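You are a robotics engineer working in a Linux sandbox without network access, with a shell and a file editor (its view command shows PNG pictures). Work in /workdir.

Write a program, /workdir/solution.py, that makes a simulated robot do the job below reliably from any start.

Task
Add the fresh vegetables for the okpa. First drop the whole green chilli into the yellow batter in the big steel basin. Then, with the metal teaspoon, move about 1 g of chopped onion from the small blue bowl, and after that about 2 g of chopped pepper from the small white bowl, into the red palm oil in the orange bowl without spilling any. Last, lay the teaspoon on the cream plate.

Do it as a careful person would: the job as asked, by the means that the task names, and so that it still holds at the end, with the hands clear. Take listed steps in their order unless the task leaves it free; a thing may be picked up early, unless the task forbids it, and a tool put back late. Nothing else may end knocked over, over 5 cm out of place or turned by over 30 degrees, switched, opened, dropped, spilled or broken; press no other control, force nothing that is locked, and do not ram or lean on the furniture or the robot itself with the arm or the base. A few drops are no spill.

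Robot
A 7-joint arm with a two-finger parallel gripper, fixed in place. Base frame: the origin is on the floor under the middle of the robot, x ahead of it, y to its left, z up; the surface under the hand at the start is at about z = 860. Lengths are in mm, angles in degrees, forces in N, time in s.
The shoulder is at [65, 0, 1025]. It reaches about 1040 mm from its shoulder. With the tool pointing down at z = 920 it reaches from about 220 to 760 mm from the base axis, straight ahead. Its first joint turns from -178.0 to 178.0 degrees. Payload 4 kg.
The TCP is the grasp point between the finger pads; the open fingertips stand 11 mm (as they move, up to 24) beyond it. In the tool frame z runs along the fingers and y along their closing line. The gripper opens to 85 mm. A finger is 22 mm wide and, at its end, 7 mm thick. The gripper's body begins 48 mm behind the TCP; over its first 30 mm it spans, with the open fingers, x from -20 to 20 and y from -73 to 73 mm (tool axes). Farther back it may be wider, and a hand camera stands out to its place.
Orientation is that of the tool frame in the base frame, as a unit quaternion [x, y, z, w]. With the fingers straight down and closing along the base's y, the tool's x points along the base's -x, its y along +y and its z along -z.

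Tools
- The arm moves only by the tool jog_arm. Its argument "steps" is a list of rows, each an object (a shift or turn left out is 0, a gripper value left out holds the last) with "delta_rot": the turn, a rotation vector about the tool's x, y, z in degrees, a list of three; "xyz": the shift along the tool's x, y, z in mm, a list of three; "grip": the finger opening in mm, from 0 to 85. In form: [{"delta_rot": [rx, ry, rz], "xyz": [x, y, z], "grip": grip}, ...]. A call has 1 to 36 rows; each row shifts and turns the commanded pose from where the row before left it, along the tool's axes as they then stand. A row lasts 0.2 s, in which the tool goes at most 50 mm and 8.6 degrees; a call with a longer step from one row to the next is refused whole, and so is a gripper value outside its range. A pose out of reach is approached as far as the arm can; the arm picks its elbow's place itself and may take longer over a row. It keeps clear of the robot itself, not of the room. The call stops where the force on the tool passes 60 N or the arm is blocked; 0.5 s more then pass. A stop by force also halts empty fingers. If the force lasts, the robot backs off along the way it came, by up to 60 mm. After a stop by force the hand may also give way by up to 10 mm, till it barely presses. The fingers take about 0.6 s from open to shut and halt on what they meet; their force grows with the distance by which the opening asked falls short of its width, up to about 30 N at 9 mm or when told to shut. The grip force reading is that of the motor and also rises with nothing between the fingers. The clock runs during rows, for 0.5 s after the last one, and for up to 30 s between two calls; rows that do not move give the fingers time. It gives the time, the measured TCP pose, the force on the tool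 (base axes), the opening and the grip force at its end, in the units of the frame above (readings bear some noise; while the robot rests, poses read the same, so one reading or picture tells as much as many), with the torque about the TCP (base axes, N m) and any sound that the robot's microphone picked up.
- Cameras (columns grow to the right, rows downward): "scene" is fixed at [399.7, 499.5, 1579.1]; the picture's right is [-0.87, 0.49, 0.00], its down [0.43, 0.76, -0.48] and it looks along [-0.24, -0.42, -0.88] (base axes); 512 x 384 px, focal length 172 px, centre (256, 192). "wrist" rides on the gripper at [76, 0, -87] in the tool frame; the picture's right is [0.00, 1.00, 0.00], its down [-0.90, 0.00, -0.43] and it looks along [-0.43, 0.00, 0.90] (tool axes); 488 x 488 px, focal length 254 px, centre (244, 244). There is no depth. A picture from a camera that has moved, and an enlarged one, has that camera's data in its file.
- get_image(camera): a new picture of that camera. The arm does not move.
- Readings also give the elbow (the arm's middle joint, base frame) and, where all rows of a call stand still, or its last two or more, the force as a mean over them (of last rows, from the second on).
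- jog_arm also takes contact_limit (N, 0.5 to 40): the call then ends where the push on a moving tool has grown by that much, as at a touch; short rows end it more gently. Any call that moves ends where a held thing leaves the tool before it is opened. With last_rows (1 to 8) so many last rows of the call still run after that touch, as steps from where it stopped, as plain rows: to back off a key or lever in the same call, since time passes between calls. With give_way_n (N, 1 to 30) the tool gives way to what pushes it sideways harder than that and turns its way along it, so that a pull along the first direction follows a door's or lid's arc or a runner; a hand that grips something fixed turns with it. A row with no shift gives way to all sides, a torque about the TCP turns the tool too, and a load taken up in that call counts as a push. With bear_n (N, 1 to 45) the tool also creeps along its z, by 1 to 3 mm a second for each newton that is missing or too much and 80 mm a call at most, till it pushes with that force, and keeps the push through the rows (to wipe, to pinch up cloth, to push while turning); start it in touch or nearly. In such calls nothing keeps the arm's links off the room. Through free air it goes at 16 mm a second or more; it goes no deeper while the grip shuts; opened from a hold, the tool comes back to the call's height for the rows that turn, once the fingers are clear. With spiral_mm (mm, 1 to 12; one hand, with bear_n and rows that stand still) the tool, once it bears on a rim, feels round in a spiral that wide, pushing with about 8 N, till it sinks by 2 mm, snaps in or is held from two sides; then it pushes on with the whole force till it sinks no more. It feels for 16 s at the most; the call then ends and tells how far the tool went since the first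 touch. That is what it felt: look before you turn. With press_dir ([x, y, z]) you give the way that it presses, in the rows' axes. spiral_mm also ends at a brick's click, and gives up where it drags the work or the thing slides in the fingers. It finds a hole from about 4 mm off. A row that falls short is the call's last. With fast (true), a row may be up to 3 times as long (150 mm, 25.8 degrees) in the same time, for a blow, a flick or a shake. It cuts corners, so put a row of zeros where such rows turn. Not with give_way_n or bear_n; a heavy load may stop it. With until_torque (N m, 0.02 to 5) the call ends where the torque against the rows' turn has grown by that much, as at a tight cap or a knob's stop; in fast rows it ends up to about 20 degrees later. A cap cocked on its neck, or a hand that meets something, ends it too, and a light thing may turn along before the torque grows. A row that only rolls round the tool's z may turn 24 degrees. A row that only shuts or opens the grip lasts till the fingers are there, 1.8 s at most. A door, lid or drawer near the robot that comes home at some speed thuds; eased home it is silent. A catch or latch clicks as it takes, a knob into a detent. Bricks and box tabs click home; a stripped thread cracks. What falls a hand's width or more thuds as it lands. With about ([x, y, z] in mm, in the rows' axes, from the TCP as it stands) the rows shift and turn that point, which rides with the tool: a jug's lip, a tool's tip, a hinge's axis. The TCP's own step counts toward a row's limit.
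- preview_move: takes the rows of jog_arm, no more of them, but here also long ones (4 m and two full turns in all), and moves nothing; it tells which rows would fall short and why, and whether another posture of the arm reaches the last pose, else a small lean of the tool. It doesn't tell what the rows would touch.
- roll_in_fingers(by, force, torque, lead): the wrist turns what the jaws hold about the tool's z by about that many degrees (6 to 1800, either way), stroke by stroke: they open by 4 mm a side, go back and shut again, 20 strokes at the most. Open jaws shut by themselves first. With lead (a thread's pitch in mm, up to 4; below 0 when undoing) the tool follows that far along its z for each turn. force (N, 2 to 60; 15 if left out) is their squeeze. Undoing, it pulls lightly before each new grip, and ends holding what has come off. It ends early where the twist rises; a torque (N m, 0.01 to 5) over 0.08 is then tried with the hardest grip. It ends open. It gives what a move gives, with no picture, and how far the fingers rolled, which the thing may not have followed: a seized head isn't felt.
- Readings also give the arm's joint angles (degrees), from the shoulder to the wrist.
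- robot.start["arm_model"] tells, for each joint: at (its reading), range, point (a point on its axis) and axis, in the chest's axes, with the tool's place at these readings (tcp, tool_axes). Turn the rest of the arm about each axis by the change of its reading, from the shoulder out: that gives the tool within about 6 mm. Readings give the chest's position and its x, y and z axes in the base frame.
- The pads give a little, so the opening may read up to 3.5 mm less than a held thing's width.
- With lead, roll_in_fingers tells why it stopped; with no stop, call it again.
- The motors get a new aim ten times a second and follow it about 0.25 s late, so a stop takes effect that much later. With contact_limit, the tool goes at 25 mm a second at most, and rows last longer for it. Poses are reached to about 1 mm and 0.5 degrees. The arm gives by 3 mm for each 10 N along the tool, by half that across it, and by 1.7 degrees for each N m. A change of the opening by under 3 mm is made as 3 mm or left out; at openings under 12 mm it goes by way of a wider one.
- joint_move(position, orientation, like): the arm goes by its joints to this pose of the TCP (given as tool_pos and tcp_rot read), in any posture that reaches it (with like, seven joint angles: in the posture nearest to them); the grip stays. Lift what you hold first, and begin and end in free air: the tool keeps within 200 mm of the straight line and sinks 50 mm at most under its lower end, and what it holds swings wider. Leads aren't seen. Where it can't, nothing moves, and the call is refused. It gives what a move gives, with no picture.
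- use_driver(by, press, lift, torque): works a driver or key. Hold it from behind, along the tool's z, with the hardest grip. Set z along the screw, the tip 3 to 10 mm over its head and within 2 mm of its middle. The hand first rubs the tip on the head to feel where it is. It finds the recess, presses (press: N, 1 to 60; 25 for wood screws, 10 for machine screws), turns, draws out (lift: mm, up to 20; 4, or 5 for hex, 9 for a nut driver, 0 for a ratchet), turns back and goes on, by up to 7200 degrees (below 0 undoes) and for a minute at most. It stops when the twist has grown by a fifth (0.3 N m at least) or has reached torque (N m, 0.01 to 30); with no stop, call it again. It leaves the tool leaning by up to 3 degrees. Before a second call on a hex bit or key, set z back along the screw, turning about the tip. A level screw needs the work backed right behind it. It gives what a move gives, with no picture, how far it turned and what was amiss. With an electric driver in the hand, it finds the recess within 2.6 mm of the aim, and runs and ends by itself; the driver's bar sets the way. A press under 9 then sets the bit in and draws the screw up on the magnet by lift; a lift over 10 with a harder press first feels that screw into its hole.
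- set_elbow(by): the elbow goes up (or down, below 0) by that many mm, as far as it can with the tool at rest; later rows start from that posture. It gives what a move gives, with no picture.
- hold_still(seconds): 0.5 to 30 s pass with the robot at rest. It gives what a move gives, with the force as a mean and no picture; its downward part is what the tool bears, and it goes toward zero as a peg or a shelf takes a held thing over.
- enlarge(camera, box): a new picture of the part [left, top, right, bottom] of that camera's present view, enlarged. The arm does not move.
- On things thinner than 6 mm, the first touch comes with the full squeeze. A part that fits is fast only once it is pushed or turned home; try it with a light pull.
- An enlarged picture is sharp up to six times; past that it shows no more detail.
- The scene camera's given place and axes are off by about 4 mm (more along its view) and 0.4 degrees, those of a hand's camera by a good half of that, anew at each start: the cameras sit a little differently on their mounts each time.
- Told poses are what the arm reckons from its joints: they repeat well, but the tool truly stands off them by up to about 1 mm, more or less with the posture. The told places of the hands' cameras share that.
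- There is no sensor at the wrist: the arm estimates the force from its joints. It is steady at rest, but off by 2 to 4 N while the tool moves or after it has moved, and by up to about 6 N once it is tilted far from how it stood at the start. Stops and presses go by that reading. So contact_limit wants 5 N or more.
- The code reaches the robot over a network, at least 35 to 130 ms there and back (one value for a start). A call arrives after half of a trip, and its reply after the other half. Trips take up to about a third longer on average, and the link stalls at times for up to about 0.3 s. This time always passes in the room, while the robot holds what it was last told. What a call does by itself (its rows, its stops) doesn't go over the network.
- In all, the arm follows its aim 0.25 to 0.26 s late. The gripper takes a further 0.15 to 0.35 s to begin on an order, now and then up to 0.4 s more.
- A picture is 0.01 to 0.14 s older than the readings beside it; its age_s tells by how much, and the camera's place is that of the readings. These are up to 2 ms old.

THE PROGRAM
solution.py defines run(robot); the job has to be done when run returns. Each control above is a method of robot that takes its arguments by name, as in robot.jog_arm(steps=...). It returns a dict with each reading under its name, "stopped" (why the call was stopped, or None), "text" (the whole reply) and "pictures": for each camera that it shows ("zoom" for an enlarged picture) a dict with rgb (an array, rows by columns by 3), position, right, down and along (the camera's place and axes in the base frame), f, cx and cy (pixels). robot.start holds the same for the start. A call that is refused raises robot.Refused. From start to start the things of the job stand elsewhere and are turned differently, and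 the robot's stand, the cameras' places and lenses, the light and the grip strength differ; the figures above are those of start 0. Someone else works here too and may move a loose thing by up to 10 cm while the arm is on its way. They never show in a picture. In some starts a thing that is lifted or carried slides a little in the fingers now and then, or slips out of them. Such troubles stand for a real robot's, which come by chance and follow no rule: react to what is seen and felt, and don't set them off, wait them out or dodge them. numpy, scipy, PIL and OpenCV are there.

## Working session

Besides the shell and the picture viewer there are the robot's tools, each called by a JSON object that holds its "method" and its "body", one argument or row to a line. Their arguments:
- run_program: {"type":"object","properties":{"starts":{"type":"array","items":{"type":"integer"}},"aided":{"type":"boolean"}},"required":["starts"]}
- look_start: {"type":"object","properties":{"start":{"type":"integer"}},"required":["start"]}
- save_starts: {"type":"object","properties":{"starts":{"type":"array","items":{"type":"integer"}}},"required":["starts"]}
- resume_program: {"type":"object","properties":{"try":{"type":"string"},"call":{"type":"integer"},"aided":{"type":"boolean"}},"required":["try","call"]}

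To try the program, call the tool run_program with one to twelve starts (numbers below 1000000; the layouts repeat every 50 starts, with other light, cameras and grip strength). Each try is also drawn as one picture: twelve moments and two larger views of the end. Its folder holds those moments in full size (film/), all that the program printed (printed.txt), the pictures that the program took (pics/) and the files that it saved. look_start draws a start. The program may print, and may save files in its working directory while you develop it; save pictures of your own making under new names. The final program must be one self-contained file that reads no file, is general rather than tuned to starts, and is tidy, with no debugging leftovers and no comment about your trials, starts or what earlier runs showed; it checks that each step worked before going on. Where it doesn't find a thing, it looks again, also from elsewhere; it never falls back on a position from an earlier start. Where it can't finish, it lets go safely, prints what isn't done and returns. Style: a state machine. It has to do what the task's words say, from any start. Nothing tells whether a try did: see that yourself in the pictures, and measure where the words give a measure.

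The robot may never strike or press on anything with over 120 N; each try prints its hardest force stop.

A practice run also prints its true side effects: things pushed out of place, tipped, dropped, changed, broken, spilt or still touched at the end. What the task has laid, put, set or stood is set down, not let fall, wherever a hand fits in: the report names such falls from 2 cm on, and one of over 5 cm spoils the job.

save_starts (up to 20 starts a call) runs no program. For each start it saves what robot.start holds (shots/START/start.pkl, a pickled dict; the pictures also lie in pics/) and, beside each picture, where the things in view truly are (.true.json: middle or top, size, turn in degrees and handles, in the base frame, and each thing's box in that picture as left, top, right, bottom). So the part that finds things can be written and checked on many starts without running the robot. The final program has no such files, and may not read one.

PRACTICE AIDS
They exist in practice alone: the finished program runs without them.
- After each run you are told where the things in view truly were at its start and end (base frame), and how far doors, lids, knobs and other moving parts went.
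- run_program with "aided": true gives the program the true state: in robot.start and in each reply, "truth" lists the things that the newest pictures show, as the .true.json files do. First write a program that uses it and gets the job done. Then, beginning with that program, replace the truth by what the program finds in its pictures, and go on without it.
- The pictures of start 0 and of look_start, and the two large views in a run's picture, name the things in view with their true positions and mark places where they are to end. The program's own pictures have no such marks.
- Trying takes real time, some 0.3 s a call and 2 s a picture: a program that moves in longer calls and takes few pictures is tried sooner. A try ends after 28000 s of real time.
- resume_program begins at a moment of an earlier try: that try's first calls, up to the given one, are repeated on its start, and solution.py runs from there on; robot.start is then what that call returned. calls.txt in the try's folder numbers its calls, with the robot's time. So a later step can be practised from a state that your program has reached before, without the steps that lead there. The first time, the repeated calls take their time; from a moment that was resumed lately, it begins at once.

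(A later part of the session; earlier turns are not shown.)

```bash
cd /workdir; cat src/h_job.py
```

```text
# ---------------------------------------------------------------- the job

Portion = namedtuple("Portion", "name source grams piece_grams")
PORTIONS = (Portion("onion", BLUE_BOWL, 1.0, 0.145), Portion("pepper", WHITE_BOWL, 2.0, 0.112))

# Ways of the spoon's tip: its place from the middle of the dish, its height and its pitch.
STROKE = np.array([(-20, 6, 52), (-10, 6, 48), (0, 6, 44), (10, 6, 41), (20, 6, 38),
                   (28, 6.5, 34), (33, 9, 31), (37, 12, 28), (41, 17, 25), (44, 23, 21),
                   (46, 30, 17), (46, 40, 12), (44, 52, 5), (40, 70, -5), (25, 100, -12)], float)
CARRY_PITCH = -14
SETTLE = ((22, 125, -32), (22, 125, -32), (22, 125, CARRY_PITCH))

HEEL = np.array([-11.0, 0, 24])
GRASP_ALONG = -18
SPOON_ON_PLATE = 10

State = Enum("State", "SURVEY PICK_CHILLI DROP_CHILLI PICK_SPOON LEVEL_SPOON SCOOP COUNT POUR "
                      "PUT_BACK SET_DOWN LAY_SPOON CHECK RECOVER GIVE_UP END")
PATIENCE = {State.PICK_SPOON: 24, State.LEVEL_SPOON: 12, State.SCOOP: 50, State.COUNT: 35, State.POUR: 30,
            State.PUT_BACK: 30, State.SET_DOWN: 16, State.RECOVER: 16}


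class Job:
    """The state machine. Each state does one step, checks it and names the state to follow."""

    def __init__(self, robot):
        self.arm = Arm(robot)
        self.planner = Planner(self.arm)
        self.finder = Finder(self.arm, self.planner)
        self.counter = PieceCounter()
        self.visits = Counter()
        self.held, self.homes = None, {}
        self.hold_clear = self.chilli_added = self.spoon_laid = self.spilled = False
        self.portions = list(PORTIONS)
        self.added = Counter()
        self.load, self.load_fits = 0, False
        self.tracks = []

    def run(self):
        state = State.SURVEY
        while state is not State.END:
            self.visits[state] += 1
            if self.visits[state] > PATIENCE.get(state, 8):
                state = State.GIVE_UP
            try:
                state = getattr(self, state.name.lower())()
            except (Trouble, self.arm.robot.Refused) as trouble:
                print(f"{state.name}: {trouble}")
                state = State.GIVE_UP if isinstance(trouble, Missing) else State.RECOVER
        self.report()

    def due(self):
        """The state that follows from what is done and what is in the hand."""
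        if not self.planner.dishes:
            return State.SURVEY
        if not self.chilli_added:
            return State.DROP_CHILLI if self.held else State.PICK_CHILLI
        if not self.held:
            return State.CHECK if self.visits[State.CHECK] else State.PICK_SPOON
        if self.load is None:
            return State.COUNT
        if self.load:
            return State.POUR if self.load_fits else State.PUT_BACK
        if not self.portions:
            return State.LAY_SPOON
        hold = self.planner.hold
        fit = self.hold_clear and np.linalg.norm(hold.hollow - hold.pinch) > 45 and hold.lean < 33
        return State.SCOOP if fit else State.SET_DOWN

    def survey(self):
        self.arm.straighten()
        views = self.finder.survey()
        for thing in Thing:
            for lie in self.finder.guesses(thing, views)[:1]:
                self.finder.lies[thing] = lie
        return State.PICK_CHILLI

    # ---- the chilli

    def pick_chilli(self):
        arm = self.arm
        arm.grip(28)
        place, yaw = self.finder.chilli()
        options = []
        for skew, end, angle in lattice((-18, 0, 18), (0, 180), range(0, 36, 2)):
            pose = tipped(FINGERTIP, place, arm.yaw_at(place, yaw + end + skew), 0,
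                          arm.azimuth(place), angle)
            lift = 0.7 + abs(pose.axes[2, :2]) @ (11, 14)
            cost = 3 * lift + abs(skew) / 6 + abs(pose.yaw - arm.pose.yaw) / 200
            options.append((cost, [pose.raised(130), pose.raised(lift + 30), pose.raised(lift)]))
        over, near, down = self.planner.choose(options, place)
        self.planner.go(over)
        arm.move(near)
        view = arm.look()
        spine = place + CHILLI_HEIGHT * UP + np.outer(np.arange(-15, 16, 3), heading(yaw))
        if view.sample(view.tinted(GREEN), spine[None]).mean() < 0.35:
            raise Trouble("the chilli is no longer under the fingers")
        arm.move(down, contact_limit=15)
        arm.grip(0)
        if arm.width < 8:
            raise Trouble("the fingers missed the chilli")
        self.held = Thing.CHILLI
        self.homes.setdefault(Thing.CHILLI, (place, yaw))
        arm.move(down.raised(140), mm=25)
        return State.DROP_CHILLI

    def drop_chilli(self):
        arm = self.arm
        self.planner.face(self.planner.dishes[BASIN] + 60 * UP)
        if not self.finder.dish_is_there(BASIN, arm.look()):
            self.finder.seek_dish(BASIN)
        middle = self.planner.dishes[BASIN]
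        azimuth, level = arm.azimuth(middle), BASIN.fill[1]
        options = []
        for twist, angle, short in lattice(range(-150, 151, 30), range(0, 46, 5), (0, 25, 50)):
            spot = above(middle - short * heading(azimuth), level + 22)
            pose = tipped(FINGERTIP, spot, azimuth + twist, 0, azimuth, angle)
            cost = angle / 8 + short / 15 + abs(pose.yaw - arm.pose.yaw) / 60
            options.append((cost, [pose.raised(70), pose]))
        over, down = self.planner.choose(options, middle)
        self.planner.go(over)
        view = arm.look()
        batter = down.point(FINGERTIP) + circle(45, -22, 24)
        batter = batter[view.sees(batter)]
        if arm.width < 8 or view.sample(view.tinted(YELLOW), batter[None]).mean() < 0.6:
            raise Trouble("the chilli is not over the batter")
        arm.move(down, mm=25)
        arm.grip(38)
        arm.move(over)
        arm.grip(0)
        if arm.width > 5:
            raise Trouble("the chilli is still in the fingers")
        self.held, self.chilli_added = None, True
        return State.PICK_SPOON

    # ---- the spoon in the hand

    def pick_spoon(self):
        arm = self.arm
        arm.grip(20)
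        place, yaw = self.finder.spoon()

        def grasp(lean):
            down = placing(HEEL, above(place + GRASP_ALONG * heading(yaw), 0.7), yaw, lean)
            return [down.raised(90), down.raised(30), down]

        over, near, _ = self.planner.choose([(abs(lean - 12), grasp(lean))
                                             for lean in (12, 6, 17, 0, 22)])
        self.planner.go(over)
        arm.move(near)
        place, yaw, roll, quality = fit_spoon(arm.look(), place, yaw)
        if quality < CLEAR_HOLD:
            raise Trouble("the teaspoon is no longer under the fingers")
        self.finder.lies[Thing.SPOON] = place, yaw
        if abs(roll) > 5.5 and self.visits[State.LEVEL_SPOON] < self.visits[State.PICK_SPOON] / 2:
            return State.LEVEL_SPOON
        over, near, down = grasp(near.lean)
        arm.move(down, contact_limit=15)
        arm.grip(0)
        if not 4 < arm.width < 11:
            raise Trouble("the fingers missed the teaspoon's handle")
        hollow = (place + turn(yaw) @ SPOON_HOLLOW - arm.pose.p) @ arm.pose.axes
        self.held, self.hold_clear = Thing.SPOON, True
        self.planner.carry(Hold([hollow[0], 0, hollow[2], arm.pose.lean, 0, 0]))
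        self.homes.setdefault(Thing.SPOON, (place, yaw))
        free = down._replace(p=down.p + 5 * UP + self.way_from_under_rims(place, yaw))
        arm.move(free, free.raised(115), mm=20)
        self.follow_spoon(arm.look())
        return self.due()

    def level_spoon(self):
        """Press lightly on the flat handle: a spoon that is taken askew turns in the fingers."""
        arm = self.arm
        place, yaw = self.finder.lies[Thing.SPOON]
        down = placing(FINGERTIP, above(place - 52 * heading(yaw), 1.5), yaw, 6)
        _, near = self.planner.choose([(0, [down.raised(90), down.raised(14)])])
        arm.move(arm.pose.raised(60))
        arm.grip(0)
        arm.move(near.raised(76), near)
        arm.lower(down)
        arm.move(near, near.raised(90), mm=20)
        return State.PICK_SPOON

    def way_from_under_rims(self, place, yaw):
        """The shift that brings the lying spoon out from under the rims of the dishes."""
        shift = np.zeros(3)
        for dish, middle in self.planner.dishes.items():
            for along in (-70, 70, -35, 35, 0):
                out = (place + shift + along * heading(yaw) - middle) * (1, 1, 0)
                shift += max(dish.wall[-1][0] + 18 - np.linalg.norm(out), 0) * heading(bearing(out))
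        return shift

    def follow_spoon(self, view):
        """Note how the spoon sits in the fingers, where it may have slid."""
        if self.arm.width < 3:
            raise Trouble("the teaspoon has left the fingers")
        hold, quality = fit_hold(view, self.planner.hold, 9)
        if quality < CLEAR_HOLD + 0.1:
            hold, quality = fit_hold(view, self.planner.hold, 27)
        self.hold_clear = quality > CLEAR_HOLD and abs(hold.roll) < 8.5
        if quality > CLEAR_HOLD - 0.1:
            self.planner.carry(hold)

    def spoon_poses(self, place, yaw, way):
        """The poses that lead the spoon's tip along a way that is reckoned from a place."""
        hold = self.planner.hold
        return [placing(hold.tip, above(place + along * heading(yaw), height), yaw,
                        hold.lean - pitch) for along, height, pitch in way]

    def steer(self, place, way, **pace):
        self.arm.move(*self.spoon_poses(place, self.yaw, way), pivot=self.planner.hold.tip, **pace)

    def approach(self, dish, ways, cost=lambda yaw: 0):
        """Choose a side and one of the ways, which are in order of liking, and go along its
        first two marks. Gives the rest of it, or None if dish or spoon are not as planned."""
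        arm, planner = self.arm, self.planner
        place, tip = planner.dishes[dish], planner.hold.tip
        choices = [(yaw, rank) for yaw in arm.azimuth(place) + np.arange(-160, 161, 10)
                   for rank in range(len(ways))]
        options = [(cost(yaw) + rank + abs(yaw - arm.pose.yaw) / 200,
                    self.spoon_poses(place, yaw, ways[rank])) for yaw, rank in choices]
        poses = planner.choose(options, place, tip)
        self.yaw, rank = choices[[option[1] is poses for option in options].index(True)]
        planner.go(poses[0], 30)
        arm.move(poses[1], pivot=tip, mm=15, deg=5)
        view = arm.look()
        self.follow_spoon(view)
        there = self.finder.dish_is_there(dish, view)
        if there and apart(planner.dishes[dish], place) < 10 \
                and np.linalg.norm(planner.hold.tip - tip) < 7:
            return ways[rank][2:]
        self.steer(place, ways[rank][:1], mm=15, deg=5)
        if not there:
            self.finder.seek_dish(dish)
        return None

    # ---- the portions

    @property
    def wanted(self):
        """How many pieces of the present portion are still to go."""
        portion = self.portions[0]
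        return portion.grams / portion.piece_grams - self.added[portion.name]

    def helping(self):
        return np.clip(self.wanted, 2, 7)

    def scoop(self):
        """Draw the spoon through the bowl, the further the more pieces are wanted."""
        source = self.portions[0].source
        start = 28 - 2.4 * self.helping()
        pitch = np.interp(start + 4, STROKE[:6, 0], STROKE[:6, 2])
        way = [(10, 110, 0), (10, 75, 0), (start - 8, 58, pitch + 12), (start - 8, 24, pitch + 10),
               (start + 2, 6, pitch + 4), *STROKE[STROKE[:, 0] > min(start + 4, 24)], *SETTLE]
        way = self.approach(source, [way], lambda yaw: sum(
            3 * np.exp(-(wrap(yaw - track) / 35) ** 2) for track in self.tracks[-6:]))
        if way and self.due() is State.SCOOP:
            place = self.planner.dishes[source]
            self.steer(place, way[:2])
            self.tracks.append(self.yaw)
            self.load = None
            self.steer(place, way[2:-len(SETTLE)], mm=7, deg=4)
        return self.due()

    def pieces_on_spoon(self):
        arm = self.arm
        self.follow_spoon(arm.look())
        hold = self.planner.hold
        return self.counter.count(arm.look(arm.pose.point(hold.point(SPOON_HOLLOW + (4, 0, 0))), 38), hold)

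    def count(self):
        """Count the load as it was scooped, and again when it has slid to the spoon's back."""
        first = self.pieces_on_spoon()
        self.steer(self.planner.dishes[self.portions[0].source], SETTLE, mm=15, deg=5)
        second = self.pieces_on_spoon()
        load = (first + second) / 2
        self.load = load if second > 0.5 else 0
        self.load_fits = self.hold_clear and load < self.wanted + 1.2
        return self.due()

    def tip_out(self, dish):
        """Tip the load into the dish. Gives the number of pieces that have left the spoon."""
        rim = dish.wall[-1][1]
        way = self.approach(dish, [
            ((15, 115, CARRY_PITCH), (5, rim + 20, 0), (-15, 42, 30), (-20, 40, 48), (-20, height, 76),
             (-10, 90, 40), (15, 115, 0)) for height in (48, 56, 64, 72)])
        if not way:
            return 0
        self.steer(self.planner.dishes[dish], way[:3], mm=15, deg=5)
        self.steer(self.planner.dishes[dish], way[3:])
        self.counter.stub = 0
        before, left = self.load, self.pieces_on_spoon()
        self.counter.stub = 6
        self.load = left if left > 0.5 else 0
        return before - self.load

    def pour(self):
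        self.added[self.portions[0].name] += self.tip_out(OIL_BOWL)
        if not self.load and self.wanted < 1.1:
            self.portions.pop(0)
            self.tracks = []
        return self.due()

    def put_back(self):
        self.tip_out(self.portions[0].source)
        return self.due()

    # ---- letting go

    def release(self, down):
        """Lower what is held to that pose, let go of it and draw the hand away."""
        arm = self.arm
        arm.lower(down.raised(max(TABLE + 0.7 - down.point(HEEL)[2], 0)))
        arm.grip(arm.width + 14)
        self.held = None
        self.planner.carry(None)
        arm.move(arm.pose.raised(30), mm=10)
        arm.move(arm.pose.raised(90))

    def set_down(self):
        """Put what is held back where it lay, so that it can be taken afresh."""
        arm = self.arm
        place, yaw = self.homes[self.held]

        def down(yaw):
            if self.held is Thing.CHILLI:
                return tipped(FINGERTIP, above(place, 8), yaw, 0, arm.azimuth(place), 12)
            return self.spoon_poses(place, yaw, [(SPOON_TIP[0], SPOON_TIP[2] + 2, 0)])[0]

        downs = [down(arm.yaw_at(place, yaw + skew)) for skew in (0, -15, 15, -30, 30, 180)]
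        over, near = self.planner.choose([(rank, [pose.raised(110), pose.raised(25)])
                                          for rank, pose in enumerate(downs)])
        self.planner.go(over, 30)
        arm.move(near, mm=25)
        if self.held is Thing.SPOON:
            self.follow_spoon(arm.look())
        self.finder.lies[self.held] = place, near.yaw
        self.release(down(near.yaw))
        return self.due()

    def lay_spoon(self):
        tip, height = SPOON_TIP[0], SPOON_TIP[2] + SPOON_ON_PLATE + 3
        if not self.approach(PLATE, [((tip, 120, 0), (tip, 60, 0), (tip, height + 12, 0))]):
            return State.LAY_SPOON
        self.release(*self.spoon_poses(self.planner.dishes[PLATE], self.yaw, [(tip, height, 0)]))
        return State.CHECK

    def check(self):
        """See that the spoon lies on the plate, from one side after another."""
        arm, plate = self.arm, self.planner.dishes[PLATE]
        sides = self.yaw + np.array([0, -30, 30]) + 50 * (self.visits[State.CHECK] - 1)
        self.planner.face(plate, [arm.yaw_at(plate, side) for side in sides])
        view = arm.look(plate, 125)
        place, *_, quality = fit_spoon(view, plate + SPOON_ON_PLATE * UP, self.yaw, 14)
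        self.spoon_laid = (quality > 0.4 and self.finder.dish_is_there(PLATE, view)
                           and apart(place, self.planner.dishes[PLATE]) < 30)
        return State.END if self.spoon_laid or self.visits[State.CHECK] > 2 else State.CHECK

    # ---- when things go wrong

    def recover(self):
        """Feel what is still in the fingers, and rise clear."""
        arm = self.arm
        arm.rest()
        if self.held and arm.width < 3.5:
            self.finder.lies[self.held] = above(arm.pose.point(FINGERTIP), 0), arm.pose.yaw
            self.chilli_added |= apart(arm.pose.p, self.planner.dishes[BASIN]) < 100
            self.spilled |= self.load != 0
            self.held, self.load = None, 0
            self.planner.carry(None)
        if not self.held:
            arm.grip(max(arm.width, 26))
        if arm.pose.p[2] < TABLE + 150:
            arm.move(arm.pose.raised(30), mm=10)
            lean = self.planner.hold.lean - CARRY_PITCH if self.planner.hold else arm.pose.lean
            arm.move(arm.pose._replace(p=above(arm.pose.p, 180), lean=lean), mm=20, deg=5)
        return self.due()

    def give_up(self):
        """Put the load back and set down what is held."""
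        for step in (self.recover, self.put_back, self.put_back, self.set_down, self.set_down):
            with suppress(Trouble, self.arm.robot.Refused):
                if step == self.recover or self.held and (self.load != 0 or step == self.set_down):
                    self.load = 1 if self.load is None else self.load
                    step()
        return State.END

    def report(self):
        for portion in PORTIONS:
            grams = self.added[portion.name] * portion.piece_grams
            print(f"{portion.name}: about {grams:.2f} g of {portion.grams:g} g in the oil")
        undone = ["the chilli is not in the batter"] * (not self.chilli_added)
        undone += [f"the {portion.name} is not all in the oil" for portion in self.portions]
        undone += ["the teaspoon was not seen on the plate"] * (not self.spoon_laid)
        undone += ["a spoonful fell with the teaspoon"] * bool(self.spilled)
        print("Not done: " + "; ".join(undone) if undone else "Done.")


def run(robot):
    Job(robot).run()
```

```bash
cd /workdir; cat src/a_geometry.py src/b_things.py src/d_counter.py src/f_arm.py
```

```text
import base64
from collections import Counter, namedtuple
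from contextlib import suppress
from enum import Enum

import cv2
import numpy as np
from scipy.optimize import minimize
from scipy.spatial.transform import Rotation

TABLE = 860.0
UP = np.array([0.0, 0.0, 1.0])
TCP = np.zeros(3)


# ---------------------------------------------------------------- geometry

def heading(yaw):
    """Level unit vector(s) at a yaw in degrees."""
    yaw = np.radians(yaw)
    return np.stack([np.cos(yaw), np.sin(yaw), np.zeros_like(yaw)], -1)


def bearing(vector):
    return np.degrees(np.arctan2(vector[..., 1], vector[..., 0]))


def wrap(angle):
    return (angle + 180) % 360 - 180


def ramp(x, low, high):
    return np.clip((x - low) / (high - low), 0, 1)


def above(place, height):
    """The point that lies height over the table at a place."""
    return np.array([place[0], place[1], TABLE + height])


def apart(a, b):
    return np.hypot(a[..., 0] - b[..., 0], a[..., 1] - b[..., 1])


def circle(radius, height, count):
    return radius * heading(np.arange(count) * 360 / count) + height * UP


def lattice(*axes):
    """Every combination of the values on the axes, one a row."""
    return np.stack(np.meshgrid(*axes, indexing="ij"), -1).reshape(-1, len(axes)).astype(float)


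def turn(yaw, pitch=0.0, roll=0.0):
    angles = np.stack(np.broadcast_arrays(yaw, pitch, roll), -1)
    return Rotation.from_euler("ZYX", angles, degrees=True).as_matrix()


class Pose(namedtuple("Pose", "p yaw lean roll")):
    """A tool pose. The camera's side faces yaw, and lean tips the fingers that way."""

    @property
    def axes(self):
        return turn(self.yaw, -self.lean, 180 + self.roll)

    def point(self, local):
        return self.p + self.axes @ local

    def raised(self, by):
        return self._replace(p=self.p + by * UP)


def placing(local, world, yaw, lean=0.0, roll=0.0):
    """The pose that brings a point of the tool's frame to a point of the room."""
    return Pose(world - Pose(TCP, yaw, lean, roll).point(local), yaw, lean, roll)


def tipped(local, world, yaw, lean, toward, angle):
    """As placing, with the fingers tipped by a further angle toward a bearing."""
    more = angle * heading(toward - yaw)
    return placing(local, world, yaw, lean + more[0], more[1])


def sweep(start, poses, pivot, mm, deg):
    """Places and axes of the tool in steps along the poses, the pivot going straight."""
    marks = [np.r_[pose.point(pivot), pose[1:]] for pose in (start, *poses)]
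    steps = []
    for a, b in zip(marks, marks[1:]):
        shift, angle = np.linalg.norm((b - a)[:3]), np.linalg.norm((b - a)[3:])
        travel = shift + np.radians(angle) * np.linalg.norm(pivot)
        count = int(max(shift / mm, angle / deg, travel / 48)) + 1
        steps.append(np.linspace(a, b, count + 1)[1:])
    steps = np.vstack(steps)
    axes = turn(steps[:, 3], -steps[:, 4], 180 + steps[:, 5])
    return steps[:, :3] - axes @ pivot, axes


# ---------------------------------------------------------------- the things

Tint = namedtuple("Tint", "hue spread saturation")
YELLOW, ORANGE, RED = Tint(47, 12, 0.5), Tint(38, 13, 0.45), Tint(2, 20, 0.4)
BLUE, PURPLE, GREEN = Tint(212, 22, 0.35), Tint(305, 45, 0.13), Tint(105, 35, 0.35)
PINK = Tint(315, 35, 0.25)
PALE = None

# wall: radius and height of the inner wall from floor to rim; fill: those of the contents.
Dish = namedtuple("Dish", "name wall wall_tint fill fill_tint")
SMALL_WALL = ((30, 3.5), (39.5, 10), (44, 16), (50.5, 30), (57, 49))
BASIN = Dish("steel basin", ((105, 3), (138, 92), (150, 100)), YELLOW, (110, 45), YELLOW)
BLUE_BOWL = Dish("blue bowl", SMALL_WALL, BLUE, (38, 15), PURPLE)
WHITE_BOWL = Dish("white bowl", SMALL_WALL, PALE, (38, 15), RED)
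OIL_BOWL = Dish("orange bowl", ((28, 3), (62, 28), (93, 67)), ORANGE, (40, 15), RED)
PLATE = Dish("cream plate", ((55, 3.5), (75, 22), (100, 38)), PALE, (55, 4), PALE)
DISHES = (BASIN, BLUE_BOWL, WHITE_BOWL, OIL_BOWL, PLATE)

Thing = Enum("Thing", "CHILLI SPOON")
CHILLI_HEIGHT = 7.0

# The teaspoon at rest: place along it, half width and height of its edge.
SPOON_EDGE = np.array([
    (-70, 0, 1.5), (-69, 2.8, 1.5), (-67.5, 3.9, 1.5), (-65, 4.6, 1.5), (-50, 4.3, 2.5),
    (-30, 3.75, 5.5), (-10, 2.85, 9), (10, 2.1, 12.5), (17, 2.05, 13.2), (21, 2.4, 13),
    (25.1, 3.4, 12.5), (26.1, 5.6, 12.3), (27.1, 7.25, 12.2), (29.2, 9.2, 12), (32.3, 11.15, 11.6),
    (35.3, 12.5, 11.2), (39.4, 13.75, 10.7), (43.5, 14.3, 10.2), (47.6, 14.35, 9.6),
    (51.7, 13.85, 9.1), (55.8, 12.7, 8.6), (59.8, 11.25, 8.1), (63.9, 9.3, 7.5), (67, 7.05, 7.2),
    (69, 5, 6.8), (70.1, 3.5, 6.6), (70.3, 0, 6.5)])
SPOON_TIP = np.array([70.3, 0, 6.5])
SPOON_HOLLOW = np.array([47.0, 0, 9])
SPOON_HANDLE = np.array([(-67.0, 0, 1), (-52, 0, 1.5), (-36, 0, 4), (10, 0, 11)])


def spoon_outline(step):
    """Points round the spoon's edge, closest together at its ends, and the edge's way at each."""
    pieces = np.linalg.norm(np.diff(SPOON_EDGE, axis=0), axis=1)
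    length = np.r_[0, np.cumsum(pieces * np.interp(SPOON_EDGE[1:, 0], (-65, -50, 17, 25, 67, 70),
                                                   (2, 0.3, 0.3, 1, 1, 1.5)))]
    at = np.arange(step / 3, length[-1], step)
    here, ahead = (np.stack([np.interp(at + d, length, column) for column in SPOON_EDGE.T], -1)
                   for d in (0, 0.3))
    way = (ahead - here) / np.linalg.norm(ahead - here, axis=1, keepdims=True)
    return np.vstack([here, here * (1, -1, 1)]), np.vstack([way, way * (1, -1, 1)])


class PieceCounter:
    stub = 6

    def count(self, view, hold):
        return self.stub


# ---------------------------------------------------------------- the arm

class Trouble(Exception):
    """A step did not go as it should."""


class NoWay(Trouble):
    """The arm has no clear way to do a step."""


class Missing(Trouble):
    """A thing was sought from all sides and not found."""


FINGERTIP = np.array([0.0, 0, 24])
# Tall things stand only beyond this distance from the shoulder, and no higher than this.
NEAR_ZONE, TALL = 560, 262
ANYWHERE = object()
UPPER_ARM, FOREARM, WRIST_TO_TCP = 420.8, 314.4, 309.4

# Balls (x, y, z, radius in the tool's frame) that cover fingers, gripper, camera and wrist.
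HAND = np.array(
    [(x, y, 17, 7) for x in (-5, 5) for y in (-6, 6)]
    + [(0, side * y, z, r) for side in (-1, 1)
       for y, z, r in ((8, 0, 13), (18, -22, 18), (35, -50, 22), (42, -75, 24))]
    + [(0, 0, -70, 30), (0, 0, -110, 45), (-52, 0, -105, 22), (82, 0, -100, 25),
       (55, 0, -125, 15), (65, 28, -165, 25), (65, -28, -165, 25), (0, 0, -170, 48),
       (0, 0, -240, 48), (0, 0, -310, 55)], float)


class Arm:
    """Moves the tool through poses and takes pictures. Yaw is kept unwrapped, like joint 7."""

    def __init__(self, robot):
        self.robot = robot
        start = robot.start
        self.shoulder = np.array(start["arm_model"]["point"][0]) * (1, 1, 0) \
            + start["chest position"]
        self.lens = start["pictures"]["wrist"]
        self.read(start, self.azimuth(np.array(start["tool_pos"])) + start["joint angles"][6])
        self.mount = fit_mount(self.lens, self.pose)

    def read(self, reply, yaw_near):
        yaw, pitch, roll = Rotation.from_quat(reply["tcp_rot"]).as_euler("ZYX", degrees=True)
        self.pose = Pose(np.array(reply["tool_pos"], float), yaw_near + wrap(yaw - yaw_near),
                         -pitch, wrap(roll - 180))
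        self.width = reply["grip_width"]

    def azimuth(self, place):
        return bearing(place - self.shoulder)

    def radius(self, place):
        return apart(place, self.shoulder)

    def yaw_at(self, place, yaw):
        """The yaw unwrapped so that joint 7 can give it at a place."""
        return self.azimuth(place) + wrap(yaw - self.azimuth(place))

    def rows(self, places, axes):
        """The rows of jog_arm that lead from here through the given places and axes."""
        places, axes = np.vstack([self.pose.p, places]), np.vstack([[self.pose.axes], axes])
        shifts = np.einsum("nji,nj->ni", axes[:-1], np.diff(places, axis=0))
        turns = Rotation.from_matrix(axes[:-1].transpose(0, 2, 1) @ axes[1:]).as_rotvec(True)
        return [{"xyz": s.tolist(), "delta_rot": t.tolist()} for s, t in zip(shifts, turns)]

    def reaches(self, poses):
        rows = self.rows([pose.p for pose in poses], [pose.axes for pose in poses])
        try:
            return "would fall short" not in self.robot.preview_move(steps=rows[:36])
        except self.robot.Refused:
            return True

    def move(self, *poses, pivot=TCP, mm=40, deg=8, **limits):
        places, axes = sweep(self.pose, poses, pivot, mm, deg)
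        yaws = np.unwrap(np.r_[self.pose.yaw, bearing(axes[:, :, 0])], period=360)
        for part in np.array_split(np.arange(len(places)), -(-len(places) // 36)):
            reply = self.robot.jog_arm(steps=self.rows(places[part], axes[part]), **limits)
            self.read(reply, (yaws[part[0]] + yaws[part[-1] + 1]) / 2)
            if reply["stopped"]:
                raise Trouble(reply["stopped"])
            if np.linalg.norm(self.pose.p - places[part[-1]]) > 12:
                raise Trouble("the arm fell short of its aim")

    def lower(self, pose):
        """Go gently down to the pose, or as far as the first touch."""
        places, axes = sweep(self.pose, [pose], TCP, 5, 4)
        self.read(self.robot.jog_arm(steps=self.rows(places, axes), contact_limit=10), pose.yaw)

    def rest(self):
        self.read(self.robot.hold_still(seconds=1), self.pose.yaw)

    def grip(self, opening):
        self.read(self.robot.jog_arm(steps=[{"grip": opening}] * 2), self.pose.yaw)

    def straighten(self):
        """Bring the elbow upright, from where every joint has room both ways."""
        azimuth = self.azimuth(self.pose.p)
        twist = 90 * np.sign(self.pose.yaw - azimuth)
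        goal = Pose(above(self.shoulder + 380 * heading(azimuth), 330), azimuth + twist, 0, 0)
        try:
            self.read(self.robot.joint_move(
                position=goal.p.tolist(),
                orientation=Rotation.from_matrix(goal.axes).as_quat().tolist(),
                like=[float(x) for x in (azimuth, 10, 0, 70, 0, 100, twist)]), goal.yaw)
        except self.robot.Refused:
            self.move(goal)

    def way_to(self, goal):
        """Poses that lead to the goal on an arc round the shoulder, within the near zone."""
        a, b = (np.r_[self.azimuth(pose.p), self.radius(pose.p), pose.p[2], pose[1:]]
                for pose in (self.pose, goal))
        swing = abs(b[0] - a[0])
        marks = np.linspace(a, b, int(max(swing / 8, abs(b[3] - a[3]) / 45)) + 2)[1:]
        if swing > 12:
            marks[:-1, 1] = np.minimum(marks[:-1, 1], NEAR_ZONE)
        return [Pose(self.shoulder * (1, 1, 0) + radius * heading(azimuth) + z * UP, *angles)
                for azimuth, radius, z, *angles in marks]

    def reach_margin(self, places, axes):
        """Roughly how many degrees the joints have to spare along a path."""
        wrist = places - WRIST_TO_TCP * axes[:, :, 2] - self.shoulder
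        span = np.linalg.norm(wrist, axis=1, keepdims=True)
        out = wrist / span
        up = UP - out * out[:, 2:]
        up /= np.linalg.norm(up, axis=1, keepdims=True)
        foot = (span ** 2 + UPPER_ARM ** 2 - FOREARM ** 2) / (2 * span)
        forearm = wrist - out * foot - up * np.sqrt(np.maximum(UPPER_ARM ** 2 - foot ** 2, 0))
        elbow = (span[:, 0] ** 2 - UPPER_ARM ** 2 - FOREARM ** 2) / (2 * UPPER_ARM * FOREARM)
        bend = (forearm * axes[:, :, 2]).sum(1) / np.linalg.norm(forearm, axis=1)
        elbow, bend = np.degrees(np.arccos(np.clip([elbow, bend], -1, 1)))
        return np.min([(730 - span[:, 0]) / 2, 145 - elbow, 117 - bend,
                       (apart(wrist, TCP) - 120) / 4])

    def look(self, at=None, half=40):
        """A wrist picture, enlarged to half mm round a point if one is given."""
        if at is None:
            reply = self.robot.get_image(camera="wrist")
            return View(reply["pictures"]["wrist"], self.pose, self.mount)
        local = self.mount.axes @ ((at - self.pose.p) @ self.pose.axes - self.mount.place)
        size = np.array(self.lens["rgb"].shape[1::-1])
        half = int(np.clip(half * self.lens["f"] / local[2], 42, size.min() // 2))
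        middle = (self.lens["cx"], self.lens["cy"]) + self.lens["f"] * local[:2] / local[2]
        u, v = (int(x) for x in np.clip(middle, half, size - half))
        reply = self.robot.enlarge(camera="wrist", box=[u - half, v - half, u + half, v + half])
        return View(reply["pictures"]["zoom"], self.pose, self.mount)

    def look_from_room(self):
        return View(self.robot.get_image(camera="scene")["pictures"]["scene"])


class Planner:
    """Picks, among ways of doing a step, one that the arm reaches and that touches nothing."""

    def __init__(self, arm):
        self.arm = arm
        self.dishes = {}
        self.carry(None)

    def carry(self, hold):
        """Reckon with a spoon in the hand, or with none."""
        self.hold, self.balls = hold, HAND
        if hold is not None:
            self.balls = np.vstack([HAND, [(*hold.point(at), 4) for at in SPOON_HANDLE]])

    def gap(self, places, axes, target=None):
        """The least room that the hand has along a path, in mm. It has to keep from the table,
        from the dishes, and from the tall things that may stand behind its target."""
        centres = places[:, None] + np.einsum("nij,kj->nki", axes, self.balls[:, :3])
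        height, size = centres[..., 2] - TABLE, self.balls[:, 3]
        gaps = [(height - size - 45)[:, self.balls[:, 2] < -90].min()]
        outermost = self.arm.radius(centres) + size
        if target is ANYWHERE:
            gaps.append(np.maximum(height - size - TALL, NEAR_ZONE + 0.3 * height - outermost).min())
        elif target is not None:
            gaps.append((self.arm.radius(target) + 130 + 0.4 * height - outermost).min())
        for dish, place in self.dishes.items():
            section = np.stack([apart(centres, place), height], -1)
            wall = np.array(dish.wall, float)
            for a, b in zip(wall, wall[1:]):
                along = np.clip((section - a) @ (b - a) / ((b - a) @ (b - a)), 0, 1)
                off = np.linalg.norm(section - a - along[..., None] * (b - a), axis=-1)
                gaps.append((off - size).min())
        return min(gaps)

    def choose(self, options, target=None, pivot=TCP):
        """The best of the (cost, poses) options, the way to the first pose included."""
        arm, queue = self.arm, [(cost, False, k) for k, (cost, _) in enumerate(options)]
        while queue:
            queue.sort(reverse=True)
            cost, weighed, k = queue.pop()
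            poses = options[k][1]
            way = arm.way_to(poses[0])
            if weighed:
                if arm.reaches(way + poses[1:]):
                    return poses
                continue
            work, way = sweep(poses[0], poses, pivot, 8, 4), sweep(arm.pose, way, TCP, 25, 8)
            reach, gap = arm.reach_margin(*work), self.gap(*work, target)
            if min(reach, gap) > 0:
                cost += (max(5 - reach, 0) + max(8 - gap, 0)
                         + max(2 - arm.reach_margin(*way), 0) + max(10 - self.gap(*way), 0))
                queue.append((cost, True, k))
        raise NoWay("no clear way was found")

    def go(self, pose, mm=40):
        self.arm.move(*self.arm.way_to(pose), mm=mm)

    def face(self, place, yaws=None, distance=410):
        """Bring the wrist camera to that distance from a place, as nearly over it as it goes."""
        arm = self.arm
        azimuth = arm.azimuth(place)
        place = place - max(arm.radius(place) - 760, 0) * heading(azimuth)
        twist = arm.pose.yaw - arm.azimuth(arm.pose.p)
        lean, angles = 12, (-24, -12, 0, 8, 16, 24, 32, 40)
        if self.hold is not None:
            lean, angles = self.hold.lean + 12, (0, 8)
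        if yaws is None:
            yaws = azimuth + np.arange(-150, 151, 30)
        sight = np.array([-0.21, 0, 0.98])
        options = [(abs(yaw - azimuth - twist) / 60 + abs(angle) / 8 + 40 * (1 - part),
                    [tipped(CAMERA + part * distance * sight, place, yaw, lean, azimuth, angle)])
                   for yaw in yaws for angle in angles for part in (1, 0.9, 0.8, 0.7)]
        self.go(self.choose(options, ANYWHERE)[0])
```

```bash
cd /workdir; cat src/c_vision.py src/g_finder.py
```

```text
# ---------------------------------------------------------------- seeing

CAMERA = np.array([76.0, 0, -87])
Mount = namedtuple("Mount", "place axes")


def edge_tensor(rgb):
    """Each pixel's edge direction as a vector at twice its angle, of length 1 if it is clear."""
    image = cv2.GaussianBlur(np.sqrt(rgb.astype(np.float32) + 6), (0, 0), 0.8)
    image -= 0.5 * cv2.GaussianBlur(image, (0, 0), 4)
    gx, gy = (cv2.Sobel(image, -1, *order) / 8 for order in ((1, 0), (0, 1)))
    xx, yy, xy = (gx * gx).mean(-1), (gy * gy).mean(-1), (gx * gy).mean(-1)
    weight = np.sqrt((xx + yy) / (xx + yy + 0.03)) / (xx + yy + 0.003)
    return np.dstack([yy - xx, -2 * xy]) * weight[..., None]


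class View:
    """A picture with its camera's geometry. That of the wrist camera follows from the tool's
    pose and the camera's mount, and the hand hides the foot of its picture."""

    def __init__(self, picture, pose=None, mount=None):
        self.rgb = np.ascontiguousarray(picture["rgb"])
        self.f = picture["f"]
        self.centre = np.array([picture["cx"], picture["cy"]])
        self.size = np.array(self.rgb.shape[1::-1], float)
        self.pose = pose
        if pose is None:
            self.eye = np.array(picture["position"], float)
            self.axes = np.array([picture[key] for key in ("right", "down", "along")], float)
        else:
            self.eye, self.axes = pose.point(mount.place), mount.axes @ pose.axes.T
            self.size[1] = min(self.size[1], self.centre[1] + 0.1 * self.f)
        smooth = cv2.GaussianBlur(self.rgb.astype(np.float32), (0, 0), 0.7)
        self.hsv = cv2.cvtColor(smooth, cv2.COLOR_RGB2HSV)
        self.tensors = {}

    def pixels(self, points):
        local = (points - self.eye) @ self.axes.T
        return self.centre + self.f * local[..., :2] / np.maximum(local[..., 2:], 1e-3)

    def rays(self, pixels):
        rays = np.c_[pixels - self.centre, np.full(len(pixels), self.f)] @ self.axes
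        return rays / np.linalg.norm(rays, axis=1, keepdims=True)

    def sees(self, points):
        pixels = self.pixels(points)
        return np.all((pixels > 1) & (pixels < self.size - 1), -1)

    def scale(self, point):
        """Pixels to the mm at a point."""
        return self.f / np.linalg.norm(point - self.eye)

    def sample(self, image, points):
        grid = (self.pixels(points) - 0.5).astype(np.float32)
        return np.concatenate([cv2.remap(image, grid[i:i + 30000], None, cv2.INTER_LINEAR)
                               for i in range(0, len(grid), 30000)])

    def tinted(self, tint):
        hue, saturation, value = np.moveaxis(self.hsv, -1, 0)
        return (ramp(abs(wrap(hue - tint.hue)), 1.3 * tint.spread, 0.7 * tint.spread)
                * ramp(saturation, tint.saturation - 0.07, tint.saturation + 0.07)
                * ramp(value, 15, 35))

    def edges(self, points, ways, blur):
        """How well an edge runs through each point along its way, from -1 to 1."""
        blur = max(0.7, round(blur, 1))
        if blur not in self.tensors:
            self.tensors[blur] = cv2.GaussianBlur(edge_tensor(self.rgb), (0, 0), blur)
        way = self.pixels(points + ways) - self.pixels(points)
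        dx, dy = way[..., 0], way[..., 1]
        tensor = self.sample(self.tensors[blur], points)
        return ((tensor[..., 0] * (dx * dx - dy * dy) + tensor[..., 1] * 2 * dx * dy)
                / (dx * dx + dy * dy + 1e-9))


def climb(score, start, steps):
    """The nearby parameters at which score, which takes them in rows, is highest."""
    simplex = start + np.vstack([0 * np.array(steps), np.diag(steps)])
    best = minimize(lambda q: -score(q[None])[0], start, method="Nelder-Mead",
                    options=dict(initial_simplex=simplex, xatol=0.03, fatol=1e-4))
    return best.x, -best.fun


def fit_mount(picture, pose):
    """The wrist camera's place and axes on the tool, by the faces of the wide open fingers."""
    view = View(picture)
    corners = np.array([(11, 44.4, -26), (11, 44.4, 8.3), (11, 49.3, 8.3), (11, 49.3, -26)])
    sides = np.roll(corners, -1, 0) - corners
    points = np.vstack([corners + part * sides for part in np.linspace(0.15, 0.85, 8)])
    ways = np.tile(np.sign(sides), (8, 1))
    points, ways = (np.vstack([part, part * (1, -1, 1)]) for part in (points, ways))

    def score(q, blur):
        seen = view.eye + (points - q[:, None]) @ pose.axes.T
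        return view.edges(seen, ways @ pose.axes.T, blur).mean(1)

    span = np.arange(-6, 6.1, 0.6)
    tries = CAMERA + lattice(span, span, 1.5 * span)
    place, quality = climb(lambda q: score(q, 0.7), tries[np.argmax(score(tries, 1))], (0.5,) * 3)
    return Mount(place if quality > 0.5 else CAMERA, view.axes @ pose.axes)


def dish_likeness(view, dish, places):
    """How much the colours at each place look like the dish, and how much of it is in view."""
    (rim, top), (fill, level) = dish.wall[-1], dish.fill
    radii, heights = np.array(dish.wall).T
    side = 0.86 * rim
    rings = (circle(side, np.interp(side, radii, heights), 16),
             np.vstack([circle(0.75 * fill, level, 10), circle(0.35 * fill, level, 4)]),
             circle(rim + 12, top, 16))
    rings = [places[:, None] + ring for ring in rings]
    seen = [view.sees(ring) for ring in rings]
    value = np.ascontiguousarray(view.hsv[..., 2])
    ground = np.where(seen[2], view.sample(value, rings[2]), np.inf)
    ground = np.sort(ground, 1)[np.arange(len(places)), seen[2].sum(1) // 3][:, None]

    def share(tint, k):
        if tint is PALE:
            dull = ramp(view.hsv[..., 1], 0.42, 0.3)
            match = ramp(view.sample(value, rings[k]) / (ground + 3), 1.25, 1.8) \
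                * view.sample(dull, rings[k])
        else:
            match = view.sample(view.tinted(tint), rings[k])
        return (match * seen[k]).sum(1) / np.maximum(seen[k].sum(1), 1)

    likeness = (share(dish.wall_tint, 0) * np.sqrt(share(dish.fill_tint, 1))
                * (1 - share(dish.wall_tint, 2)))
    return likeness, np.min([part.mean(1) for part in seen], 0)


def dish_places(views, dish, places, count=1):
    """The places that look most like the dish in all the views together, with their scores."""
    total, weight = np.zeros(len(places)), np.full(len(places), 0.1)
    for view in views:
        near = view.sees(places + 20 * UP)
        if near.any():
            likeness, seen = dish_likeness(view, dish, places[near])
            total[near] += likeness * seen ** 2
            weight[near] += seen ** 2
    score, found = total / weight, []
    for _ in range(count):
        best = np.argmax(score)
        found.append((places[best], score[best]))
        score = np.where(apart(places, places[best]) < 100, 0, score)
    return found


def fit_rim(view, dish, place):
    """The dish's place from the edge of its rim, and how well that edge shows."""
    rim, top = dish.wall[-1]
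    spokes = circle(1, 0, 120)
    spokes = spokes[view.sees(place + top * UP + rim * spokes)]
    if len(spokes) < 50:
        return place, 0.0
    ways = np.cross(UP, spokes)

    def score(q, blur):
        points = (place + top * UP + (q * (1, 1, 0))[:, None]
                  + (rim + np.clip(q[:, 2], -2.5, 2.5))[:, None, None] * spokes)
        return view.edges(points, ways, blur * view.scale(place)).mean(1)

    span = np.linspace(-0.3, 0.3, 25) * rim
    tries = lattice(span, span, (-1.5, 1))
    q = tries[np.argmax(score(tries, rim / 57))]
    q, quality = climb(lambda q: score(q, 0.5), q, (1, 1, 1))
    return place + q * (1, 1, 0), quality


def find_dish(views, dish, places):
    """The dish's place by its colours and its rim, and how well the rim shows."""
    fits = [(likeness, *fit_rim(view, dish, place))
            for place, likeness in dish_places(views, dish, places, 2) for view in views]
    return max(fits, key=lambda fit: fit[0] + fit[2])[1:]


def find_chillies(view):
    """Each green patch of the chilli's shape, as (misfit, place, yaw)."""
    mask = (view.tinted(GREEN) > 0.3).astype(np.uint8)
    mask = cv2.morphologyEx(mask, cv2.MORPH_CLOSE, np.ones((3, 3)))
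    count, labels, stats, _ = cv2.connectedComponentsWithStats(mask)
    found = []
    for label in range(1, count):
        if stats[label, cv2.CC_STAT_AREA] < 12:
            continue
        rays = view.rays(np.argwhere(labels == label)[:, ::-1] + 0.5)
        if rays[:, 2].max() > -0.3:
            continue
        points = view.eye + rays * (TABLE + CHILLI_HEIGHT - view.eye[2]) / rays[:, 2:]
        spread, axes = np.linalg.eigh(np.cov(points[:, :2].T))
        width, length = 3.5 * np.sqrt(np.maximum(spread, 1e-3))
        hue = np.median(view.hsv[labels == label, 0])
        misfit = np.linalg.norm([np.log(length / 61) / 0.35, np.log(width / 16) / 0.7,
                                 (hue - 99) / 25])
        if misfit < 1:
            found.append((misfit, above(points.mean(0), 0), bearing(axes[:, 1])))
    return found


def spoon_score(view, outline, origins, axes, blur):
    """How well the spoon's outline shows, for each of its poses."""
    points, ways = (np.einsum("nij,kj->nki", axes, part) for part in outline)
    return view.edges(origins[:, None] + points, ways, blur * view.scale(origins[0])).mean(1)


def spoon_guesses(view, places, count):
    """Places and yaws, in the area of the given places, where the spoon may lie."""
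    places = places[view.sees(places)]
    if not len(places):
        return []
    cell = 2.0
    xs, ys = (np.arange(low - 80, high + 80, cell)
              for low, high in zip(places.min(0)[:2], places.max(0)[:2]))
    ground = lattice(xs, ys, [places[0, 2] + 9]).reshape(len(xs), len(ys), 3)
    plan, seen = view.sample(view.rgb, ground), view.sees(ground)
    light = np.log(plan.min(-1).astype(np.float32) + 20)
    shine = np.clip(light - cv2.GaussianBlur(light, (0, 0), 9), -0.3, 0.3)
    layers = np.dstack([cv2.GaussianBlur(edge_tensor(plan), (0, 0), 0.7), shine])
    layers = cv2.split(layers * cv2.erode(seen.astype(np.float32), np.ones((7, 7)))[..., None])
    points, ways = spoon_outline(2)
    flanks = points + 7 * np.sign(points) * (0, 1, 0)
    best, yaws = np.full(seen.shape, -1.0), np.zeros(seen.shape)
    for yaw in np.arange(0, 360, 5.0):
        edge, flank, middle = (tuple(np.rint(p @ turn(yaw).T / cell + 40).astype(int).T[:2])
                               for p in (points, flanks, points * (1, 0.4, 1)))
        twice = heading(2 * (90 - yaw - bearing(ways)))
        stamp = np.zeros((81, 81, 3), np.float32)
        np.add.at(stamp, edge, twice)
        np.add.at(stamp, flank, -0.5 * twice)
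        np.add.at(stamp, middle, (0, 0, 0.5))
        score = sum(cv2.filter2D(layer, -1, part) for layer, part in zip(layers, cv2.split(stamp)))
        yaws[score > best] = yaw
        best = np.maximum(best, score)
    guesses = []
    for _ in range(count):
        at = np.unravel_index(np.argmax(best), best.shape)
        guesses.append((ground[at] - 9 * UP, yaws[at]))
        best[apart(ground, ground[at]) < 15] = -1
    return guesses


def fit_spoon(view, place, yaw, span=4):
    """The lying spoon's place, yaw and roll near a guess, and how well its outline shows."""
    outline = spoon_outline(2)

    def score(q, blur):
        return spoon_score(view, outline, place + q[:, :3] * (1, 1, 0),
                           turn(yaw + q[:, 2], 0, q[:, 3]), blur) - (q[:, 3] / 40) ** 4

    shifts = np.arange(-span, span + 0.1, 1.0)
    tries = lattice(shifts, shifts, np.arange(-6, 6.1, 1.0), (-10, 0, 10))
    scores = np.concatenate([score(part, 0.5) for part in np.array_split(tries, len(shifts))])
    q, quality = max((climb(lambda q: score(q, 0.3), q, (0.7, 0.7, 0.7, 6))
                      for q in tries[np.argsort(-scores)[:3]]), key=lambda fit: fit[1])
    return place + q[:3] * (1, 1, 0), yaw + q[2], q[3], quality


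def find_spoons(view, places):
    """Each metal spoon that may lie at one of the places, as (misfit, place, yaw)."""
    found = []
    for guess in spoon_guesses(view, places, 4):
        place, yaw, _, quality = fit_spoon(view, *guess)
        spine = place + (SPOON_EDGE * (1, 0, 1)) @ turn(yaw).T
        plastic = view.sample(view.tinted(PINK), spine[None]).mean() > 0.5
        if quality > 0.48 and not plastic:
            found.append((1 - quality, place, yaw))
    return found


class Hold:
    """How the spoon sits in the fingers: the place of its hollow in the tool's frame, the
    tool's lean at which it lies level, its skew and its roll. Rows of these give many holds."""

    def __init__(self, values):
        self.values = np.asarray(values, float)
        self.hollow, self.lean, skew, self.roll = self.values[..., :3], *self.values.T[3:]
        self.axes = np.swapaxes(turn(0, -self.lean, 180), -1, -2) @ turn(skew, 0, self.roll)
        self.tip = self.point(SPOON_TIP)

    def point(self, local):
        return self.hollow + self.axes @ (local - SPOON_HOLLOW)

    @property
    def pinch(self):
        """Where the handle passes between the pads, in the tool's frame."""
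        back, front = self.point(SPOON_HANDLE[2]), self.point(SPOON_HANDLE[3])
        return back + (front - back) * back[..., :1] / (back - front)[..., :1]


def fit_hold(view, hold, reach):
    """The hold within reach mm of an earlier one, and how well the spoon's outline shows."""
    outline = spoon_outline(1.5)

    def score(q, blur):
        holds = Hold(q)
        origins = view.pose.p + holds.point(TCP) @ view.pose.axes.T
        side, depth = holds.pinch.T[1:]
        change = (((q - hold.values) / (3, 6, 4, 3, 6, 20)) ** 2).sum(1)
        doubt = ((side / 2) ** 2 + ((depth - 15) / 7) ** 4 + (q[:, 4] / 8) ** 2
                 + 2 * change / (1 + change))
        return spoon_score(view, outline, origins, view.pose.axes @ holds.axes, blur) - doubt / 50

    x, y, z, lean, _, roll = hold.values
    tries = lattice(x + np.arange(-reach, reach + 1, 1.5), y + np.arange(-3, 4, 1.5),
                    z + np.arange(-reach, reach + 1, 3), lean + np.arange(-reach, reach + 1, 3))
    tries = np.c_[tries, -np.degrees(tries[:, 1] / tries[:, 0]), np.full(len(tries), roll)]
    tries = tries[abs(Hold(tries).pinch[:, 2] - 14) < 10]
    tries = [hold.values, *tries[np.argsort(-score(tries, 0.8))[:3]]]
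    fits = [climb(lambda q: score(q, 0.3), q, (0.7, 0.7, 2, 2, 1, 8)) for q in tries]
    q, quality = max(fits, key=lambda fit: fit[1])
    return Hold(q), quality


# ---------------------------------------------------------------- finding things

CLEAR_RIM, CLEAR_SPOON, CLEAR_HOLD = 0.6, 0.55, 0.5


class Finder:
    """Keeps track of where things are, and seeks them when they are not there."""

    def __init__(self, arm, planner):
        self.arm, self.planner = arm, planner
        span = np.arange(-1140, 1141, 12)
        table = lattice(span, span, [TABLE])
        self.table = table[(arm.radius(table) > 150) & (arm.radius(table) < 1020)]
        room = arm.look_from_room()
        self.middle = np.median([arm.azimuth(dish_places([room], dish, self.table)[0][0])
                                 for dish in DISHES])
        self.lies = {}

    def views_of(self, places, distance, inward=0):
        """Whole and enlarged pictures from over those of the places that the arm gets to."""
        arm, views = self.arm, []
        twist = 90 * np.sign(arm.pose.yaw - arm.azimuth(arm.pose.p))
        for place in places:
            with suppress(NoWay):
                self.planner.face(place, [arm.azimuth(place) + twist], distance)
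                views += [arm.look(), arm.look(place - inward * heading(arm.azimuth(place)), 200)]
        return views

    def survey(self, offset=0):
        """Go over the whole table and note where the dishes stand."""
        arm = self.arm
        stops = self.middle + offset + np.array([-48, -16, 16, 48])
        if arm.azimuth(arm.pose.p) > self.middle:
            stops = stops[::-1]
        views = self.views_of([above(arm.shoulder + (520 + 4 * offset) * heading(stop), 0)
                               for stop in stops], 470, 150) + [arm.look_from_room()]
        for dish in DISHES:
            self.planner.dishes[dish] = find_dish(views, dish, self.table)[0]
        return views

    def outlooks(self, place):
        """Sets of pictures, from ever further afield, in which to seek a thing last seen there."""
        if place is not None:
            side = 90 * heading(self.arm.azimuth(place) + 90)
            yield self.views_of([place - side, place + side], 410)
        yield self.survey()
        yield self.survey(16)

    def guesses(self, thing, views):
        """The few likeliest places and yaws of the chilli or the spoon within the arm's reach."""
        limit = 900 if thing is Thing.CHILLI else 720
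        within = self.table[self.arm.radius(self.table) < limit]
        found = [find for view in views for find in
                 (find_chillies(view) if thing is Thing.CHILLI else find_spoons(view, within))]
        kept = []
        for _, place, yaw in sorted(found, key=lambda find: find[0]):
            if self.arm.radius(place) < limit and all(apart(place, at) > 30 for at, _ in kept):
                kept.append((place, yaw))
        return kept[:3]

    def candidates(self, thing):
        """Places and yaws that are worth a close look, beginning where the thing last lay."""
        place = None
        if thing in self.lies:
            place, yaw = self.lies[thing]
            yield place, yaw
        for views in self.outlooks(place):
            yield from self.guesses(thing, views)

    def dish_is_there(self, dish, view):
        """Whether the picture shows the dish about where it stood; its place is then updated."""
        place, quality = fit_rim(view, dish, self.planner.dishes[dish])
        if quality > CLEAR_RIM:
            self.planner.dishes[dish] = place
        return quality > CLEAR_RIM

    def seek_dish(self, dish):
        for views in self.outlooks(self.planner.dishes[dish]):
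            place, quality = find_dish(views + [self.arm.look_from_room()], dish, self.table)
            if quality > CLEAR_RIM:
                self.planner.dishes[dish] = place
                return
        raise Missing(f"the {dish.name} was not found")

    def chilli(self):
        """The chilli's place and yaw, seen from close by."""
        arm = self.arm
        for guess, _ in self.candidates(Thing.CHILLI):
            with suppress(NoWay):
                self.planner.face(guess)
                found = find_chillies(arm.look(guess, 170))
                for misfit, place, yaw in sorted(found, key=lambda find: find[0]):
                    if misfit < 0.7 and arm.radius(place) < 900:
                        self.lies[Thing.CHILLI] = place, yaw
                        return place, yaw
        raise Missing("the chilli was not found")

    def spoon(self):
        """The metal spoon's place and yaw, seen from close by."""
        arm = self.arm
        for guess, yaw in self.candidates(Thing.SPOON):
            with suppress(NoWay):
                yaw = arm.yaw_at(guess, yaw)
                self.planner.face(guess, [yaw])
                place, yaw, _, quality = fit_spoon(arm.look(guess, 90), guess, yaw, 12)
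                if quality > CLEAR_SPOON:
                    self.lies[Thing.SPOON] = place, yaw
                    return place, yaw
        raise Missing("the teaspoon was not found")
```

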